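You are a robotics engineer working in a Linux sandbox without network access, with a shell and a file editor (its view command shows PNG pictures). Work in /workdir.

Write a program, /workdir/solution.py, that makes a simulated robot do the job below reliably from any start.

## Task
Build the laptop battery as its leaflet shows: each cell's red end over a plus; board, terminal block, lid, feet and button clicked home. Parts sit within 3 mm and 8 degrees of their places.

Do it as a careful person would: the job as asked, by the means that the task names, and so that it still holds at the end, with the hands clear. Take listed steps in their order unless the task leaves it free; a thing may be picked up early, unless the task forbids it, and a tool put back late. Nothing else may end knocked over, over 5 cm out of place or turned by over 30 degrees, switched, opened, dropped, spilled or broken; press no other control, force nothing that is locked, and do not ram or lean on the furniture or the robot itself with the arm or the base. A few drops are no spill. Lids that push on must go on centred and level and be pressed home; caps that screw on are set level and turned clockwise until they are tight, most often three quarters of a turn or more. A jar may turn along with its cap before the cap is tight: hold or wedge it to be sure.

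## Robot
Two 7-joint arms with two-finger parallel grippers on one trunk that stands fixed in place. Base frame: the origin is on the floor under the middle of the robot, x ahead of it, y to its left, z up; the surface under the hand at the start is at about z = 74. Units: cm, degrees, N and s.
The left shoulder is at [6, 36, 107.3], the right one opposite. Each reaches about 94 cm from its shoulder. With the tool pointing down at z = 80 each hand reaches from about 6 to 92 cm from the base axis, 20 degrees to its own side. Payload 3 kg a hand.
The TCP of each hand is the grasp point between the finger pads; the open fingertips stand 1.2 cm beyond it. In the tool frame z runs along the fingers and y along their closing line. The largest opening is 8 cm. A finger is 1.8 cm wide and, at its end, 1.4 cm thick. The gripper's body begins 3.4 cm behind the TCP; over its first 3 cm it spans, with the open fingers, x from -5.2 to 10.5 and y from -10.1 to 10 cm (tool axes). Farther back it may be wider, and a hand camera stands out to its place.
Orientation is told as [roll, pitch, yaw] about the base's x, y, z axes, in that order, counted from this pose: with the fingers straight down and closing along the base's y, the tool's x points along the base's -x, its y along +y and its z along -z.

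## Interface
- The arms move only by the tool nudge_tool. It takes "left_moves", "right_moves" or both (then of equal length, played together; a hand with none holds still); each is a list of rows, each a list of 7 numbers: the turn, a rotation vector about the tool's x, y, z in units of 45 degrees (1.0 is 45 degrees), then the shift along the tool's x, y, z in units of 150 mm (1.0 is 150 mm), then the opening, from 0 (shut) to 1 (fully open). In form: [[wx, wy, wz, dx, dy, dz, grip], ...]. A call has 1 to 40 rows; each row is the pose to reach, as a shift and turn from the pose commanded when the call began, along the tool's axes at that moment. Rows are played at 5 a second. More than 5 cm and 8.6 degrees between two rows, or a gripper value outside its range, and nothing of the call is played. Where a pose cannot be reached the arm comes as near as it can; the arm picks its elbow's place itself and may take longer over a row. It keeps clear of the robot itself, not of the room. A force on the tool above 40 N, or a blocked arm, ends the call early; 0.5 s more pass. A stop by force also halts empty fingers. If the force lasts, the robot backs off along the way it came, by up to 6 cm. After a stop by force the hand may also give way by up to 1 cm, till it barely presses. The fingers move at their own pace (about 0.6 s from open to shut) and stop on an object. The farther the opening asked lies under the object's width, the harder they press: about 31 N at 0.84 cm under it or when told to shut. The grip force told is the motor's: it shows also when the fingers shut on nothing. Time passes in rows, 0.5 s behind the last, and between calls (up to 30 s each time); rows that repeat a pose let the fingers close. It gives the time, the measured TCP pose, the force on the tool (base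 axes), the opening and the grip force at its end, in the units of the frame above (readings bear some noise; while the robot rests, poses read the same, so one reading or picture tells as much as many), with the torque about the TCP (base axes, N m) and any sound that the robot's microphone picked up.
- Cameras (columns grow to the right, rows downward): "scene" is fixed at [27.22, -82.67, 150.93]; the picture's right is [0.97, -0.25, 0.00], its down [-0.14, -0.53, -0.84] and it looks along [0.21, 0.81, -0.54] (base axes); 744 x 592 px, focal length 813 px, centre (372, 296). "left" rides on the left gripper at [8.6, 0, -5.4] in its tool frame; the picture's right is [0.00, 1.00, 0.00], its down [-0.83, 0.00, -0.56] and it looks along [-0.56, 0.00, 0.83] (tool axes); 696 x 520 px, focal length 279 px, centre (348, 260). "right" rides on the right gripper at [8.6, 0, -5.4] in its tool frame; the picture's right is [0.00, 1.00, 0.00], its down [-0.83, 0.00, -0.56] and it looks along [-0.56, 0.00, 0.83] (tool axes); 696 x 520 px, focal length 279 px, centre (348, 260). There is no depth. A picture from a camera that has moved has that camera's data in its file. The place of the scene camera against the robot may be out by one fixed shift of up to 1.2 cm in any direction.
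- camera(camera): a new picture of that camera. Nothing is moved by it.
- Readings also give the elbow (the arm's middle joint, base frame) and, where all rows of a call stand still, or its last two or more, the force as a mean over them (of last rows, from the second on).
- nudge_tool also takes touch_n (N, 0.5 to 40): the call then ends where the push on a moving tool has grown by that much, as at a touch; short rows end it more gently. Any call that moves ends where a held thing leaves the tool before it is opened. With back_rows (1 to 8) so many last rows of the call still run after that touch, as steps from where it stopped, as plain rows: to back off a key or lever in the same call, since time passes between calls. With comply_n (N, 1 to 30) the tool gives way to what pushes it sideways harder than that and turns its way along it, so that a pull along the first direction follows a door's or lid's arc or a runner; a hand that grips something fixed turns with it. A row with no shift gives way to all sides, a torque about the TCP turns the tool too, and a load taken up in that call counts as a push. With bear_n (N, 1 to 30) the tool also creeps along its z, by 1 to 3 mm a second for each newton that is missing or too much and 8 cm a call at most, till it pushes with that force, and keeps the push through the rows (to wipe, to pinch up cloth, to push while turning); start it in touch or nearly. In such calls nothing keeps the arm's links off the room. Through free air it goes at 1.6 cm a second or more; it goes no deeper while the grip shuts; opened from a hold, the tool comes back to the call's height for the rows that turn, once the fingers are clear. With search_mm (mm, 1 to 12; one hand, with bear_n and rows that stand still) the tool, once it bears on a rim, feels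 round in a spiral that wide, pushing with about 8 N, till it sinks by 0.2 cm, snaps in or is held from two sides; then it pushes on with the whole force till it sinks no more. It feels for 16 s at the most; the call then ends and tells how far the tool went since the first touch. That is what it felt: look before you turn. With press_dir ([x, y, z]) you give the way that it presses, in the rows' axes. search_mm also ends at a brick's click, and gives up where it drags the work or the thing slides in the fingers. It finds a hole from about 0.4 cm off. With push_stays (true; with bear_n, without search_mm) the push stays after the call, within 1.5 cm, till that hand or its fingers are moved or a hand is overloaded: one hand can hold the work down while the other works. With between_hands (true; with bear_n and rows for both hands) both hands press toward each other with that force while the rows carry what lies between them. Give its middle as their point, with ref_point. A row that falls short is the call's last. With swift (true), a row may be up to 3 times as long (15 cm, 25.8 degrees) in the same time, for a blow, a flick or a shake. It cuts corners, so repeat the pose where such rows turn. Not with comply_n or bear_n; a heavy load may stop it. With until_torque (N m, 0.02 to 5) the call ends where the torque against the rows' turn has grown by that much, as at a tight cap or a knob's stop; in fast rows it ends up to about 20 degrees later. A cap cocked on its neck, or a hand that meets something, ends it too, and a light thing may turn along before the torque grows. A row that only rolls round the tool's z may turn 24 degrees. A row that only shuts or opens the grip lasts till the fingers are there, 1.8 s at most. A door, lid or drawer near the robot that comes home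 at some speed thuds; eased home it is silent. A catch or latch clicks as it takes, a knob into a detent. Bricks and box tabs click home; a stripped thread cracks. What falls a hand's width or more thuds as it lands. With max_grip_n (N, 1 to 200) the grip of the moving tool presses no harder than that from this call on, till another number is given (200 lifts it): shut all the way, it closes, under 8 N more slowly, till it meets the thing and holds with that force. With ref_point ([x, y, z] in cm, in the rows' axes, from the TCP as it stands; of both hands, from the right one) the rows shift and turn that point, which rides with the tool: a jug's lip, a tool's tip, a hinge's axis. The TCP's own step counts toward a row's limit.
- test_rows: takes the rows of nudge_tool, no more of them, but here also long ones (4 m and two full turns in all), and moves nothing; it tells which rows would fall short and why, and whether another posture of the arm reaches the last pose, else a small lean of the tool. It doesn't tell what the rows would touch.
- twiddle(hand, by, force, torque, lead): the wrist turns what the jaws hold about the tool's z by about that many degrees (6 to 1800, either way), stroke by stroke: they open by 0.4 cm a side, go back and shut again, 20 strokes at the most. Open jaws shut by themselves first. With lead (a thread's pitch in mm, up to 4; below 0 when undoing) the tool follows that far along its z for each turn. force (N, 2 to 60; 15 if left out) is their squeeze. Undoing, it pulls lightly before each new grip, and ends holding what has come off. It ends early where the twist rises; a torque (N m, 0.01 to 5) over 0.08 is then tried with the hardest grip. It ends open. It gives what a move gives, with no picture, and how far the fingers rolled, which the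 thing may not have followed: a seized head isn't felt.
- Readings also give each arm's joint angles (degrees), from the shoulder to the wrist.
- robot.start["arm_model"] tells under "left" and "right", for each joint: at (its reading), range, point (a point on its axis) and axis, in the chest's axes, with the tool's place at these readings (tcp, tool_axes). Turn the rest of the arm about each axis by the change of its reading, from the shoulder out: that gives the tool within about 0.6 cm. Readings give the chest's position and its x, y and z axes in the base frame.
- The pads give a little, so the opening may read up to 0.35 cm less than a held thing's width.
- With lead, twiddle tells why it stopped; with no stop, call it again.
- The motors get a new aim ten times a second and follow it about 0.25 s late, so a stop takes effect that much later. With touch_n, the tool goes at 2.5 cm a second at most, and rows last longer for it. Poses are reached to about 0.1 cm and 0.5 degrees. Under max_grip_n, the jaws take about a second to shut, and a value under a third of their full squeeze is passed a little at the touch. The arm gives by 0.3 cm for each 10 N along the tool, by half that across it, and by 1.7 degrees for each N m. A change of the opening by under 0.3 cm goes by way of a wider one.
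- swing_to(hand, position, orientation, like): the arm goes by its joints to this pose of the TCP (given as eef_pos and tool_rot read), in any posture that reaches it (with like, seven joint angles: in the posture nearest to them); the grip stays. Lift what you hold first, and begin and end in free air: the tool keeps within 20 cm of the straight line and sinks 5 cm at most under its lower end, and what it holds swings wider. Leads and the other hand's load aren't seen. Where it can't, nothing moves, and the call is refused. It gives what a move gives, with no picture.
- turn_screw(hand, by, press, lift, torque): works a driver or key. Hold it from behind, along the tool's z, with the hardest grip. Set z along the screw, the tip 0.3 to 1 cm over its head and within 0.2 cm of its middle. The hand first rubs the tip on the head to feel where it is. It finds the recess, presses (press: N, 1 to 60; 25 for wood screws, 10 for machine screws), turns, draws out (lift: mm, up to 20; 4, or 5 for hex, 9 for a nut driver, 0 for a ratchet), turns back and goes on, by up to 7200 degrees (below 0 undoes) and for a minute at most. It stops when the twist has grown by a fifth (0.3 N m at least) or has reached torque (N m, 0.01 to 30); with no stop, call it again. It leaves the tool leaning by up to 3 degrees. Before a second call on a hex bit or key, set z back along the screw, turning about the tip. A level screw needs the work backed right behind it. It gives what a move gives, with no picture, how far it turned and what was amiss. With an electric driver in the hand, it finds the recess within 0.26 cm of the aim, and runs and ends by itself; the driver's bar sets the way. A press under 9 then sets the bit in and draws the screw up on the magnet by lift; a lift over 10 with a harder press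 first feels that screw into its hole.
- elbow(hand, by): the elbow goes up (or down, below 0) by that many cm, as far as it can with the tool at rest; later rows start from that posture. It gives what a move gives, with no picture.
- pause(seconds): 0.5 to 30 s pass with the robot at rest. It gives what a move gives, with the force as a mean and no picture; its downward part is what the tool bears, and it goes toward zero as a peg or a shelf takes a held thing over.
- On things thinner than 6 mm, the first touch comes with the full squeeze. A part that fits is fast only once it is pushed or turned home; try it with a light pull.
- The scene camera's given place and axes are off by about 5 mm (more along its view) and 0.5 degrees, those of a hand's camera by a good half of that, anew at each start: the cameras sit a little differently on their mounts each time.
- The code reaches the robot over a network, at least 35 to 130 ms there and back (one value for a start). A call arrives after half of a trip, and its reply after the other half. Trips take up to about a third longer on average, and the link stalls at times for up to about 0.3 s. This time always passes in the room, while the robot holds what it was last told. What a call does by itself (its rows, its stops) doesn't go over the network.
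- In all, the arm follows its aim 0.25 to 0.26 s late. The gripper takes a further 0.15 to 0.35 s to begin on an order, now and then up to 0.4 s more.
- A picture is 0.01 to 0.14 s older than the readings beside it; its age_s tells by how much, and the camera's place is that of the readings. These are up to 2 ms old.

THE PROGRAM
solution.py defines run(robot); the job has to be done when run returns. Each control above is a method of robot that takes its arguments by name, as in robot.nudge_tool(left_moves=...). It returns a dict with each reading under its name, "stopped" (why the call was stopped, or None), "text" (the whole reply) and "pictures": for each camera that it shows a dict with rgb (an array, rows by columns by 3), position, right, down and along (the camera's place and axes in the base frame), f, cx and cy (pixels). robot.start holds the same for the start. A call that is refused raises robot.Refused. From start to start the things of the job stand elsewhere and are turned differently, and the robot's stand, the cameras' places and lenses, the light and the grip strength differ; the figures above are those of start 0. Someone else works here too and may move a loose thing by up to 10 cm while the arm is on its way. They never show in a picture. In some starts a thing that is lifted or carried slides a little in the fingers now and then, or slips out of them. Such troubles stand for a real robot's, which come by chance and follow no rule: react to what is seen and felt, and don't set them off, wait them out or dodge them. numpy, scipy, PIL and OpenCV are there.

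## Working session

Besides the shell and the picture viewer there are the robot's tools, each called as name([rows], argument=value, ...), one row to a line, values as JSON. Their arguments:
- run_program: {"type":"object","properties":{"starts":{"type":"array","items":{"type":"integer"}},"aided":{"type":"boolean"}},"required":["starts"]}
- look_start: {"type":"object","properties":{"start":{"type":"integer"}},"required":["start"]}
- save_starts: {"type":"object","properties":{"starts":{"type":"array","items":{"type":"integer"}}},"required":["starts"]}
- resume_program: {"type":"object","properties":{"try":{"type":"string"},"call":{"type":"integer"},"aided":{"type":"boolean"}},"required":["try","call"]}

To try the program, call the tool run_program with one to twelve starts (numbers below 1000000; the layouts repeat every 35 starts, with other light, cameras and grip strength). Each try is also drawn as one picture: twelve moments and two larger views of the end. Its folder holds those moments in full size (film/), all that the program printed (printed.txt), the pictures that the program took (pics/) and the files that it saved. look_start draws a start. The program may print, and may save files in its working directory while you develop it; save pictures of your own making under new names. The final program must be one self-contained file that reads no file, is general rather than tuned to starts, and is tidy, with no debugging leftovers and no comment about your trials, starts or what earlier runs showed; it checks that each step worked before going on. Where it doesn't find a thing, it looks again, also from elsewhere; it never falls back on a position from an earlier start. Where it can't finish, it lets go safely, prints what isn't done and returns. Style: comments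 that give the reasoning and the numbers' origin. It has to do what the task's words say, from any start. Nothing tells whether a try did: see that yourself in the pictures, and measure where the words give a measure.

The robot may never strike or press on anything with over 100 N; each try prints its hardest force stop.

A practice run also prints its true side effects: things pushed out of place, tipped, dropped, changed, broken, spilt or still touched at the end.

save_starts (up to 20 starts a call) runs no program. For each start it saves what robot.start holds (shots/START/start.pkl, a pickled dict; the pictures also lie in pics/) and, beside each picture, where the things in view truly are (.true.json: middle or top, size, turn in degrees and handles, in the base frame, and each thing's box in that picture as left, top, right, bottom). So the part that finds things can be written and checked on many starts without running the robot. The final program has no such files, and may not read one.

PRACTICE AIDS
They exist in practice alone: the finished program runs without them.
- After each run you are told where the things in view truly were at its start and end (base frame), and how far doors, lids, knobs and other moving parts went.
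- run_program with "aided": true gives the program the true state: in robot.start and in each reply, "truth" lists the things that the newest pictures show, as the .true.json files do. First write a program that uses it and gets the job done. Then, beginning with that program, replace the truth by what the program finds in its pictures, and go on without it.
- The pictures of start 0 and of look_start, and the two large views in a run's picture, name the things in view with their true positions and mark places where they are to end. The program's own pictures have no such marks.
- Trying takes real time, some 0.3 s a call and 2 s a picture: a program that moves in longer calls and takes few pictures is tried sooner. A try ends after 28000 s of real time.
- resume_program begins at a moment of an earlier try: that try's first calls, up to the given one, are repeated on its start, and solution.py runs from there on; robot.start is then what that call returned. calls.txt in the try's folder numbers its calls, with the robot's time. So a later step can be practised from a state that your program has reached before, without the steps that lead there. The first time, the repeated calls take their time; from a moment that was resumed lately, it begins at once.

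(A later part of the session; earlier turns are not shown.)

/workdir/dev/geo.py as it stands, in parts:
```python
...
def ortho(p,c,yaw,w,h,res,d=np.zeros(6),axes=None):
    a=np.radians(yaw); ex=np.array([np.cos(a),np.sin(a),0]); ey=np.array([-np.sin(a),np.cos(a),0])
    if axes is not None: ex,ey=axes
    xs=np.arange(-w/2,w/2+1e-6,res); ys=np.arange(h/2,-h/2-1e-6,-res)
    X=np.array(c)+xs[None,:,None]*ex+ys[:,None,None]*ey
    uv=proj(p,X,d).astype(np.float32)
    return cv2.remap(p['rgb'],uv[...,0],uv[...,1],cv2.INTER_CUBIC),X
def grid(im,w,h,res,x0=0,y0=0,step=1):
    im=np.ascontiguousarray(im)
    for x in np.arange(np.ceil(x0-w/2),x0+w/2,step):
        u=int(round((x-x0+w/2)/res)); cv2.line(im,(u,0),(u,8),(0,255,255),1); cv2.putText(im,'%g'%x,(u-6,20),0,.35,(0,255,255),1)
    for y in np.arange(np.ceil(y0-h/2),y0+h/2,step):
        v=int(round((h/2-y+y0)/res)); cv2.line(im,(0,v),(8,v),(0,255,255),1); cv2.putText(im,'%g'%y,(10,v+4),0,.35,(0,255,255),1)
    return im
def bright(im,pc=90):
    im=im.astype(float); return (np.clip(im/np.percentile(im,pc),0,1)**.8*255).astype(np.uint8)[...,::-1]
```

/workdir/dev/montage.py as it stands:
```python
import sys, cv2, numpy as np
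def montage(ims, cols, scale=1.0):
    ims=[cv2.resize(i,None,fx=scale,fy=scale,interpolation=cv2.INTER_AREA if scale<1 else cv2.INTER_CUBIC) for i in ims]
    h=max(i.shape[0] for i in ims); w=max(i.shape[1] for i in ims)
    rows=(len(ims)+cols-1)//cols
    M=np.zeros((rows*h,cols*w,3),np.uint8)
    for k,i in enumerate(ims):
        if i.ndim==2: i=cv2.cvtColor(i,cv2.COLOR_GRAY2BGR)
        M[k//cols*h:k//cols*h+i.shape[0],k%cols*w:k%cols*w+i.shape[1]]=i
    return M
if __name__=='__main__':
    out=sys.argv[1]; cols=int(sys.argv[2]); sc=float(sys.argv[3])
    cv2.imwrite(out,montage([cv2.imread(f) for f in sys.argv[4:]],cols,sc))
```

```bash
cd /workdir; cat > /tmp/f.py <<'E'
import sys,re
L=open(sys.argv[1]).read().split('\n')
for l in L:
    if l.startswith(('left','right')):
        if '{} ->' in l and 'None {' in l and l.count(':')==1: continue
        l=re.sub(r"'time_s': [\d.]+,? ?",'',l); l=re.sub(r' +',' ',l).replace('(the readings are from after the stop); the commanded pose is now the measured one','')
        l=l[l.index('{'):]
    print(l[:330])
E
python3 /tmp/f.py runs/008_start0/log.txt | grep -v "^\['time"
```

```text
PLATE -13
{'max_grip_n': 30} -> [55.9 37.1 76.27] [ 0.2 0. 44.1] F [-0.4 0.2 0.5] w 0.41 30.5 None {}
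{'touch_n': 4} -> [63.78 33.49 77.35] [0. 0.1 0.3] F [ 0. 0.2 -0.2] w 0.41 31.2 stopped in row 10 (left hand): the force on the tool changed by as much as was asked; the commanded pose now lies on the row's line, as far along as the tool got {'stopped in row 10 (left hand)': "the force on the tool changed by as much as was asked
{'bear_n': 8} -> [63.79 33.5 77.33] [ 0. -0.1 0.3] F [-1.1 -0.2 7.9] w 0.41 31.3 None {}
[('contact plate', [63.8, 33.5, 76.0], -90.0, 0)]
PLATE -5.8
{'max_grip_n': 30} -> [75.34 37.28 75.88] [ -0.1 0. -13.2] F [0.2 0. 0.5] w 0.4 31.0 None {}
{'touch_n': 4} -> [63.63 26.29 77.04] [ 0.1 0.2 -0.4] F [-0.7 -0.7 -0.6] w 0.4 31.4 stopped in row 10 (left hand): the force on the tool changed by as much as was asked; the commanded pose now lies on the row's line, as far along as the tool got {'stopped in row 10 (left hand)': "the force on the tool changed by as much as was a
{'bear_n': 8} -> [63.63 26.28 77.03] [ 0.1 0.1 -0.4] F [-3.1 1.2 7.2] w 0.4 30.8 None {}
[('contact plate', [63.7, 26.3, 76.0], -90.0, 0)]
PLATE 1.4
{'max_grip_n': 30} -> [43.44 24. 75.92] [ -0.1 -0.1 -28. ] F [ 0.3 -0.3 -0.1] w 5.12 31.0 None {}
{'touch_n': 4} -> [63.79 19.13 77.23] [ 0.1 -0.2 -89.6] F [-0.4 0.5 0.5] w 5.12 30.6 stopped in row 10 (left hand): the force on the tool changed by as much as was asked; the commanded pose now lies on the row's line, as far along as the tool got {'stopped in row 10 (left hand)': "the force on the tool changed by as much as was 
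{'bear_n': 8} -> [63.8 19.13 77.21] [ 0.1 -0.1 -89.6] F [-2.9 0.9 5.7] w 5.12 30.8 None {}
[('contact plate', [63.8, 19.1, 76.0], 91.0, 0)]
PLATE 8.6
{'max_grip_n': 30} -> [54.24 8.56 75.95] [ 0.1 0. 64.6] F [ 0.3 -0.7 0.3] w 5.1 30.6 None {}
{'touch_n': 4} -> [63.74 11.89 77.52] [ -0.3 0.1 -90.3] F [-0.2 -0.7 -0.2] w 5.1 31.1 stopped in row 8 (left hand): the force on the tool changed by as much as was asked; the commanded pose now lies on the row's line, as far along as the tool got {'stopped in row 8 (left hand)': "the force on the tool changed by as much as was a
{'bear_n': 8} -> [63.76 11.85 77.2 ] [ -0.1 0.1 -90.3] F [-2.2 1.1 8.2] w 5.12 30.3 None {}
[('contact plate', [63.8, 12.0, 76.0], 90.0, 0)]
CELL -9.4 1.7
{'max_grip_n': 30} -> [47.88 43.62 75.35] [ 1.000e-01 0.000e+00 -1.031e+02] F [ 0.1 0.6 -0.6] w 1.69 30.9 None {}
{'touch_n': 4} -> [65.42 29.94 77.23] [-0.1 0.1 90.2] F [-0.9 -0.5 -0.3] w 1.69 31.1 stopped in row 5 (left hand): the force on the tool changed by as much as was asked; the commanded pose now lies on the row's line, as far along as the tool got {'stopped in row 5 (left hand)': "the force on the tool changed by as much as was as
[('battery cell', [65.5, 29.9, 76.0], -90.0, 6)]
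CELL -9.4 -1.7
{'max_grip_n': 30} -> [79.16 46.55 75.75] [ -0.1 0.2 -14.2] F [ 0.2 0.4 -0.3] w 1.72 31.0 None {}
{'touch_n': 4} -> [62.14 29.85 77.23] [ 0. -0.2 -90.1] F [ 0.6 -0.1 0.8] w 1.73 31.0 stopped in row 8 (left hand): the force on the tool changed by as much as was asked; the commanded pose now lies on the row's line, as far along as the tool got {'stopped in row 8 (left hand)': "the force on the tool changed by as much as was as
[('battery cell', [62.1, 29.9, 76.0], -90.0, 0)]
CELL -2.2 1.7
{'max_grip_n': 30} -> [67.02 37.91 76.05] [ 0.1 0.2 -34.4] F [-2.9 -2.6 5.8] w 1.71 31.0 None {}
{'touch_n': 4} -> [65.37 22.69 77.24] [ 0. 0. -90.] F [-0.4 -0.5 -0.8] w 1.71 31.3 stopped in row 8 (left hand): the force on the tool changed by as much as was asked; the commanded pose now lies on the row's line, as far along as the tool got {'stopped in row 8 (left hand)': "the force on the tool changed by as much as was aske
[('battery cell', [65.4, 22.7, 76.0], -90.0, 0)]
CELL -2.2 -1.7
{'max_grip_n': 30} -> [43.33 34.78 75.79] [ 0.1 0.4 -57. ] F [ 0.2 0.3 -0.6] w 1.71 31.4 None {}
{'touch_n': 4} -> [62.11 22.68 77.23] [ 0.1 0. 90. ] F [-0.3 -0.5 0.8] w 1.71 31.4 stopped in row 7 (left hand): the force on the tool changed by as much as was asked; the commanded pose now lies on the row's line, as far along as the tool got {'stopped in row 7 (left hand)': "the force on the tool changed by as much as was aske
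[('battery cell', [62.1, 22.7, 76.0], -90.0, 2)]
CELL 5 1.7
{} -> [82.38 51.55 80.71] [ 0.7 0. 29.6] F [-1. -4. 1.7] w 3.01 0.0 stopped in row 9 (left hand): the force on the tool passed its limit at 40 N  {'stops so far': '1, the hardest at 40 N', 'stopped in row 9 (left hand)': 'the force on the tool passed its limit at 40 N '}
{} -> [82.74 51.66 79.85] [ 1.7 -0.3 29.6] F [-0.6 -0.2 -0.7] w 3.01 0.0 stopped in row 3 (left hand): the force on the tool passed its limit at 40 N  {'stops so far': '2, the hardest at 40 N', 'stopped in row 3 (left hand)': 'the force on the tool passed its limit at 40 N '}
{'max_grip_n': 30} -> [82.8 51.64 79.85] [ 1.5 -0.3 29.5] F [ 0.4 -0.4 -0.6] w 0.0 23.9 None {'stops so far': '2, the hardest at 40 N'}
{} -> [84.01 51.97 80.04] [ 1.9 -2. 32.6] F [-2. -3.4 -0.2] w 1.43 0.0 stopped in row 2 (left hand): the force on the tool passed its limit at 40 N  {'stops so far': '3, the hardest at 40 N', 'stopped in row 2 (left hand)': 'the force on the tool passed its limit at 40 N '}
{} -> [64.79 15.73 81.4 ] [ 0.3 0.2 89.5] F [ 0.4 -0.2 -0.1] w 0.0 0.1 None {'stops so far': '3, the hardest at 40 N'}
{} -> [64.86 15.6 78.51] [ 0.4 0.3 89.2] F [0.8 0.4 0. ] w 0.0 0.0 None {'stops so far': '3, the hardest at 40 N'}
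{'touch_n': 4} -> [64.86 15.62 77.14] [ 0.4 0.4 89.2] F [-0.3 -0.2 -1. ] w 0.0 0.0 None {'stops so far': '3, the hardest at 40 N'}
{} -> [64.8 15.62 77.04] [ 0.5 0.4 89.3] F [-2.3 0. -1.6] w 0.37 0.1 None {'stops so far': '3, the hardest at 40 N'}
{} -> [64.87 15.67 82.45] [ 0.4 0.4 89.2] F [-0.7 -0.1 -0.3] w 0.42 0.0 None {'stops so far': '3, the hardest at 40 N'}
[]
CELL 5 -1.7
{} -> [69.08 47.31 80.7 ] [ -0.6 -0.1 -73.5] F [ 0.6 -0.9 0.5] w 3.0 0.0 None {'stops so far': '3, the hardest at 40 N'}
{} -> [69. 47.37 76.32] [ -0.6 -0.1 -73.5] F [-0.6 -0.1 -0.1] w 3.0 0.1 None {'stops so far': '3, the hardest at 40 N'}
{'max_grip_n': 30} -> [69.01 47.37 76.33] [ -0.5 -0.1 -73.5] F [ 0.7 -0.4 0.4] w 1.7 31.0 None {'stops so far': '3, the hardest at 40 N'}
{} -> [69.01 47.47 81.15] [ -0.6 -0.1 -73.5] F [-0.5 0. -1.5] w 1.7 31.5 None {'stops so far': '3, the hardest at 40 N'}
{} -> [61.45 15.79 81.48] [ -0.4 -0.7 -90.8] F [ 0.3 0.7 -0.1] w 1.7 31.0 None {'stops so far': '3, the hardest at 40 N'}
{} -> [61.49 15.75 78.52] [ -0.4 -0.4 -90.8] F [-0.7 0.3 -0.7] w 1.7 30.9 None {'stops so far': '3, the hardest at 40 N'}
{'touch_n': 4} -> [61.47 15.66 77.78] [ -0.4 -0.4 -90.8] F [0.3 0.3 0. ] w 1.7 31.2 stopped in row 9 (left hand): the force on the tool changed by as much as was asked; the commanded pose now lies on the row's line, as far along as the tool got {'stops so far': '3, the hardest at 40 N', 'stopped in row 9 (left hand)': "the force
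{} -> [61.5 15.66 77.8 ] [ -0.4 -0.4 -90.8] F [ 0.9 0.9 -0.8] w 2.23 0.5 None {'stops so far': '3, the hardest at 40 N'}
{} -> [62.04 15.47 82. ] [ -0.4 -0.4 -90.8] F [ 0.4 0.8 -0.1] w 2.21 0.0 None {'stops so far': '3, the hardest at 40 N'}
[('battery cell', [61.9, 15.6, 76.0], -90.0, 22)]
BOARD
{} -> [51.14 15.51 80.55] [ -0.2 0.1 -90.1] F [ 0.4 0.4 -0.2] w 5.59 0.0 None {'stops so far': '3, the hardest at 40 N'}
{} -> [51.19 15.56 76.69] [ -0.3 0.1 -90.1] F [ 0.1 -0.1 1.3] w 5.59 0.0 None {'stops so far': '3, the hardest at 40 N'}
{'max_grip_n': 30} -> [51.19 15.56 76.7 ] [ -0.3 0.1 -90.1] F [-0.1 -0.5 0. ] w 4.32 31.2 None {'stops so far': '3, the hardest at 40 N'}
{} -> [51.16 15.5 80.95] [ -0.3 0.1 -90.1] F [0. 0.3 0. ] w 4.32 30.8 None {'stops so far': '3, the hardest at 40 N'}
{} -> [63.8 10.25 80.98] [ -0.3 0.1 -90. ] F [ 0.2 -0.3 -0.5] w 4.32 30.8 None {'stops so far': '3, the hardest at 40 N'}
{} -> [63.72 10.18 78.55] [ -0.2 0.1 -90.1] F [0.1 0.5 0.1] w 4.32 31.0 None {'stops so far': '3, the hardest at 40 N'}
{'touch_n': 4} -> [63.79 10.18 77.92] [ -0.2 0.1 -90.1] F [0.4 0.5 1.3] w 4.32 31.2 stopped in row 7 (left hand): the force on the tool changed by as much as was asked; the commanded pose now lies on the row's line, as far along as the tool got {'stops so far': '3, the hardest at 40 N', 'stopped in row 7 (left hand)': "the force
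{'bear_n': 20} -> [63.75 10.17 77.17] [ -0.2 0.1 -90.1] F [-8.3 3.8 20.3] w 4.32 31.1 None {'heard': 'snap', 'stops so far': '3, the hardest at 40 N'}
{} -> [63.75 10.14 77.26] [ -0.2 0. -90.1] F [ 0.5 -1.1 0.7] w 4.93 0.1 None {'stops so far': '3, the hardest at 40 N'}
{} -> [63.77 10.14 81.1 ] [ -0.2 0. -90.1] F [ 0.4 -0.3 0.6] w 4.93 0.1 None {'stops so far': '3, the hardest at 40 N'}
[('protection board', [63.7, 10.2, 76.0], -90.0, 0)]
BLOCK
{} -> [46.64 4.87 79.53] [-0.4 0.1 29.6] F [-0.2 0. -0.6] w 4.83 0.1 None {'stops so far': '3, the hardest at 40 N'}
{} -> [46.62 4.86 75.42] [-0.3 0.2 29.2] F [ 0.8 -0.1 1.2] w 4.83 0.0 None {'stops so far': '3, the hardest at 40 N'}
{'max_grip_n': 30} -> [46.61 4.86 75.42] [-0.3 0.2 29.2] F [-0.2 0.6 -0.1] w 3.55 31.4 None {'stops so far': '3, the hardest at 40 N'}
{} -> [46.59 4.9 80.02] [-0.3 0.2 29.2] F [ 0. 0.2 -0.4] w 3.55 30.9 None {'stops so far': '3, the hardest at 40 N'}
{} -> [63.7 8.04 80.18] [ 0. -0.1 -89.7] F [ 0.3 -0.3 0.2] w 3.55 30.8 None {'stops so far': '3, the hardest at 40 N'}
{} -> [63.83 8.06 77.83] [ 0. -0.2 -90. ] F [ 0.2 -0.3 0.8] w 3.55 31.5 None {'stops so far': '3, the hardest at 40 N'}
{'touch_n': 4} -> [63.78 8.08 77.25] [ 0. -0.2 -90. ] F [0.4 0. 0.3] w 3.55 30.8 stopped in row 6 (left hand): the force on the tool changed by as much as was asked; the commanded pose now lies on the row's line, as far along as the tool got {'stops so far': '3, the hardest at 40 N', 'stopped in row 6 (left hand)': "the force on
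{'bear_n': 20} -> [63.88 8.07 77.17] [ 0.1 -0.2 -89.8] F [-4.9 3.7 20.3] w 3.55 31.1 None {'stops so far': '3, the hardest at 40 N'}
{} -> [63.91 8.05 77.23] [ 0.1 -0.2 -89.8] F [-0.7 0.3 1.1] w 4.16 0.2 None {'stops so far': '3, the hardest at 40 N'}
{} -> [63.63 7.99 81.02] [ 0.1 -0.2 -89.8] F [ 0.9 0.1 -0.4] w 4.16 0.0 None {'stops so far': '3, the hardest at 40 N'}
[('terminal block', [63.7, 8.0, 76.4], 89.0, 0)]
LID
{} -> [76.71 17.32 79.68] [ -0.1 0. -88.7] F [ 0.3 -0.5 0. ] w 6.98 0.0 None {'stops so far': '3, the hardest at 40 N'}
{} -> [76.57 17.36 75.25] [ -0.1 0.2 -88.7] F [-0.7 -0.4 -0.2] w 6.98 0.4 stopped in row 6 (left hand): the force on the tool passed its limit at 40 N  {'stops so far': '4, the hardest at 40 N', 'stopped in row 6 (left hand)': 'the force on the tool passed its limit at 40 N '}
{'max_grip_n': 30} -> [76.59 17.37 75.25] [ 0.1 0.2 -88.6] F [1. 1. 0.5] w 5.76 31.3 None {'stops so far': '4, the hardest at 40 N'}
{} -> [76.73 17.34 80.97] [ 0. 0.2 -88.6] F [-0.3 0.6 -0.6] w 5.76 30.8 None {'stops so far': '4, the hardest at 40 N'}
{} -> [63.76 20.51 80.94] [ 0.1 0. -89.7] F [ 0.9 0.2 -1. ] w 5.76 31.4 None {'stops so far': '4, the hardest at 40 N'}
{} -> [63.77 20.38 78.51] [ 0.1 0. -89.7] F [ 0. 0.8 -0.2] w 5.76 31.4 None {'stops so far': '4, the hardest at 40 N'}
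{'touch_n': 4} -> [63.78 20.46 77.45] [ 0. -0.3 -90. ] F [-0.7 -0.2 -0.3] w 5.76 31.2 stopped in row 10 (left hand): the force on the tool changed by as much as was asked; the commanded pose now lies on the row's line, as far along as the tool got {'stops so far': '4, the hardest at 40 N', 'stopped in row 10 (left hand)': "the f
{'bear_n': 25} -> [63.75 20.41 77.24] [ 0.2 0.2 -90. ] F [-9.5 2.9 25.4] w 5.76 31.2 None {'heard': 'snap', 'stops so far': '4, the hardest at 40 N'}
{} -> [63.74 20.44 77.25] [ 0.2 0.2 -90. ] F [ 0.2 0.3 -0.1] w 6.39 0.0 None {'stops so far': '4, the hardest at 40 N'}
{} -> [63.75 20.6 80.88] [ 0.2 0.2 -90. ] F [0. 0. 0.1] w 6.39 0.0 None {'stops so far': '4, the hardest at 40 N'}
[('contact plate', [63.8, 19.1, 76.0], 90.0, 0), ('battery lid', [63.7, 20.5, 76.9], -90.0, 0)]
FOOT
{} -> [70.4 21.83 79.4 ] [-0.4 0.2 0.2] F [-0.6 0.9 -0.3] w 2.79 0.1 None {'stops so far': '4, the hardest at 40 N'}
{} -> [70.41 21.76 75.24] [0. 0. 0.1] F [-10.4 1.6 20.2] w 2.8 0.1 None {'stops so far': '4, the hardest at 40 N'}
{'max_grip_n': 30} -> [70.62 21.67 75.2 ] [ 0. -0.1 0.1] F [-1.2 1. 3.9] w 1.44 30.7 stopped in row 1 (left hand): the force on the tool passed its limit at 40 N  {'stops so far': '5, the hardest at 40 N', 'stopped in row 1 (left hand)': 'the force on the tool passed its limit at 40 N '}
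{} -> [70.33 21.78 81.05] [ 0. -0.3 0.1] F [0.4 0.7 0.2] w 0.0 23.6 None {'stops so far': '5, the hardest at 40 N'}
{} -> [63.63 31.28 81.04] [-0.1 -0.5 0. ] F [-0.1 -0.8 0.2] w 0.0 23.5 None {'stops so far': '5, the hardest at 40 N'}
{} -> [63.71 31.28 79.79] [-0.1 -0.1 0. ] F [-0.2 0.1 0.8] w 0.0 23.6 None {'stops so far': '5, the hardest at 40 N'}
{'touch_n': 4} -> [63.72 31.29 79.06] [-0.1 -0.1 0. ] F [0.2 0.3 0.8] w 0.0 23.5 stopped in row 7 (left hand): the force on the tool changed by as much as was asked; the commanded pose now lies on the row's line, as far along as the tool got {'stops so far': '5, the hardest at 40 N', 'stopped in row 7 (left hand)': "the force on
{'bear_n': 20} -> [63.72 31.27 78.99] [ 0. -0.3 0. ] F [-8. 1.1 19.1] w 0.0 23.8 None {'stops so far': '5, the hardest at 40 N'}
{} -> [63.72 31.26 79.04] [-0.1 -0.1 0. ] F [ 0.1 0.3 -0.3] w 0.59 0.1 None {'stops so far': '5, the hardest at 40 N'}
{} -> [63.72 31.26 81.05] [-0.1 -0.1 0. ] F [ 0. 0. -0.1] w 0.59 0.0 None {'stops so far': '5, the hardest at 40 N'}
[]
FOOT
{} -> [53.19 -5.14 79.54] [-0.2 0.1 0. ] F [-0.2 -0.6 0.2] w 2.81 0.0 None {'stops so far': '5, the hardest at 40 N'}
{} -> [53.2 -5.3 75.24] [0. 0. 0.1] F [-5.5 2.3 13.5] w 2.86 1.6 None {'stops so far': '5, the hardest at 40 N'}
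{'max_grip_n': 30} -> [53.24 -5.22 75.24] [0. 0. 0.1] F [-3.9 4.4 15. ] w 1.5 30.7 None {'stops so far': '5, the hardest at 40 N'}
{} -> [53.23 -5.2 80.19] [0. 0. 0.1] F [ 1.1 -0.4 0.3] w 1.5 31.2 None {'stops so far': '5, the hardest at 40 N'}
{} -> [63.75 12.11 80.06] [-0.1 0.1 0. ] F [-0.4 -0.6 0.3] w 1.5 31.1 None {'stops so far': '5, the hardest at 40 N'}
{} -> [63.73 12.07 79.02] [0. 0. 0.] F [-0.2 0.4 1.1] w 1.5 31.2 None {'stops so far': '5, the hardest at 40 N'}
{'touch_n': 4} -> [63.67 12.04 78.61] [0. 0. 0.1] F [-0.8 -0.1 0.3] w 1.5 30.9 stopped in row 5 (left hand): the force on the tool changed by as much as was asked; the commanded pose now lies on the row's line, as far along as the tool got {'stops so far': '5, the hardest at 40 N', 'stopped in row 5 (left hand)': "the force on t
{'bear_n': 20} -> [63.71 12.05 78.48] [ 0. -0.1 0. ] F [-9.5 2.4 20.6] w 1.5 31.1 None {'stops so far': '5, the hardest at 40 N'}
{} -> [63.68 12.05 78.52] [0. 0. 0.1] F [-0.4 -0.2 -0.1] w 2.09 0.1 None {'stops so far': '5, the hardest at 40 N'}
{} -> [63.79 12.12 81.04] [0. 0. 0.1] F [ 0.3 -0.1 -0.9] w 2.09 0.1 None {'stops so far': '5, the hardest at 40 N'}
[('contact plate', [63.8, 11.9, 76.0], 90.0, 0), ('battery foot', [63.8, 12.0, 77.9], 57.0, 0)]
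BUTTON
{} -> [58.16 1.84 79.47] [-0.1 0.1 5.8] F [ 0.1 -0.5 -0.4] w 2.23 0.0 None {'stops so far': '5, the hardest at 40 N'}
{} -> [58.12 1.9 75.23] [0. 0. 5.8] F [-5. 3.2 10.9] w 2.25 1.3 None {'stops so far': '5, the hardest at 40 N'}
{'max_grip_n': 30} -> [58.17 1.87 75.24] [0.1 0. 5.7] F [0.1 0.4 0.6] w 1.41 0.0 stopped in row 1 (left hand): the force on the tool passed its limit at 40 N  {'stops so far': '6, the hardest at 40 N', 'stopped in row 1 (left hand)': 'the force on the tool passed its limit at 40 N '}
{} -> [58.14 1.8 81. ] [ 0.1 -0.1 5.7] F [0.2 0.4 0.2] w 0.0 23.7 None {'stops so far': '6, the hardest at 40 N'}
{} -> [63.62 26.71 80.89] [ 0. -0.4 -90.1] F [-0.4 -0.4 0.4] w 0.0 23.6 None {'stops so far': '6, the hardest at 40 N'}
{} -> [63.63 26.75 80. ] [ 0. -0.4 -89.9] F [ 0.2 0.3 -0.1] w 0.0 23.5 None {'stops so far': '6, the hardest at 40 N'}
{'touch_n': 4} -> [63.77 26.71 78.9 ] [ 0. -0.4 -89.8] F [-0.7 0.2 1.1] w 0.0 23.3 stopped in row 10 (left hand): the force on the tool changed by as much as was asked; the commanded pose now lies on the row's line, as far along as the tool got {'stops so far': '6, the hardest at 40 N', 'stopped in row 10 (left hand)': "the forc
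{'bear_n': 20} -> [63.78 26.71 78.85] [ 0.1 -0.3 -89.8] F [-8.7 2. 21.2] w 0.0 23.1 None {'stops so far': '6, the hardest at 40 N'}
{} -> [63.8 26.72 78.91] [ 0. -0.4 -89.8] F [-0.4 1.2 -0.2] w 0.61 0.0 None {'stops so far': '6, the hardest at 40 N'}
{} -> [63.63 26.65 81.08] [ 0. -0.4 -89.8] F [ 0. -1. -0.4] w 0.61 0.1 None {'stops so far': '6, the hardest at 40 N'}
[('contact plate', [63.8, 26.3, 76.0], -91.0, 0)]
{} -> [59.98 19.98 91.07] [0.3 0. 0.2] F [ 0.3 -0.5 0.5] w 0.61 0.1 None {'stops so far': '6, the hardest at 40 N'}
```

View /workdir/runs/008_start0/film.png

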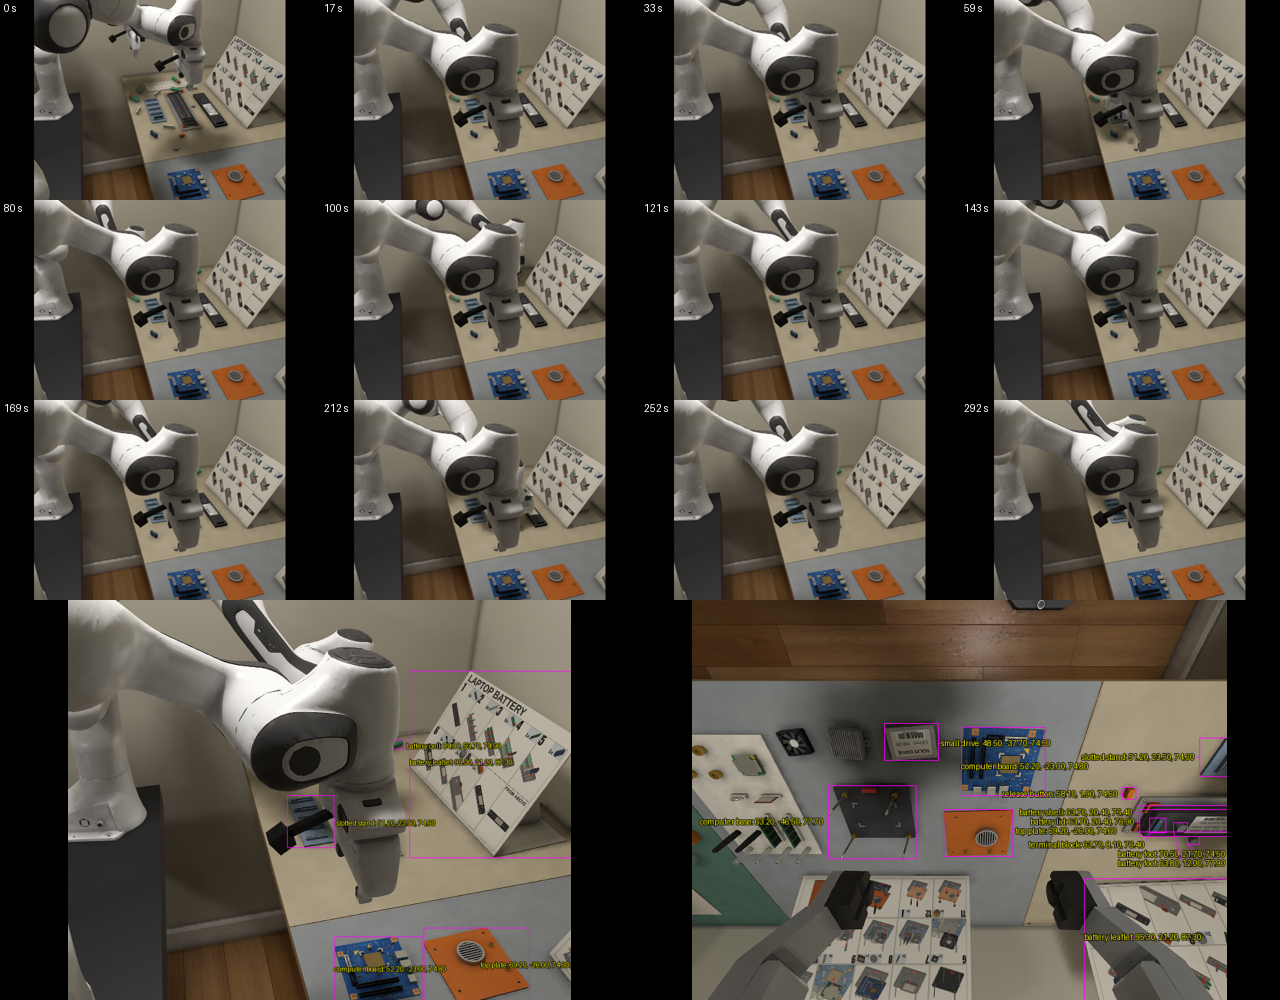

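```bash
cd /workdir && cat > /tmp/a.py <<'E'
import sys; sys.path.insert(0,'dev')
from geo import *
S=pickle.load(open('runs/008_start0/shots.pkl','rb')); d=np.load('out/d0.npy')
ov=[p for p in S if p['tag']=='over']; af=[p for p in S if p['tag']=='after']
ims=[bright(p['rgb'][190:480,170:530][::-1,::-1],97) for p in [ov[k] for k in (1,2,5,6,10,11,12,14)]+[af[3],af[11]]]
cv2.imwrite('out/a.png',montage(ims,5))
S=pickle.load(open('runs/005_start0/shots.pkl','rb'))
ims=[grid(bright(ortho(S[k],[50.6,6.5,74.5],56,6,3,.01,d)[0],99.9),6,3,.01,0,0,.5) for k in (30,31)]
cv2.imwrite('out/b.png',montage(ims,2))
E
python3 /tmp/a.py; grep -h -o '"name": "[a-z ]*\(leaflet\|stand\|rest\|shell\|jig\)[^}]*}' -r shots runs --include=*.json | sort | uniq | head; ls runs/008_start0/film | head -20; du -sh runs/008_start0; df -h . | tail -1; free -g | head -2
```

```text
00_0s.png
01_17s.png
02_33s.png
03_59s.png
04_80s.png
05_100s.png
06_121s.png
07_143s.png
08_169s.png
09_212s.png
10_252s.png
11_292s.png
122M	runs/008_start0
/dev/vda        252G  1.8G   80G   3% /
               total        used        free      shared  buff/cache   available
Mem:               3           0           3           0           0           3
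```

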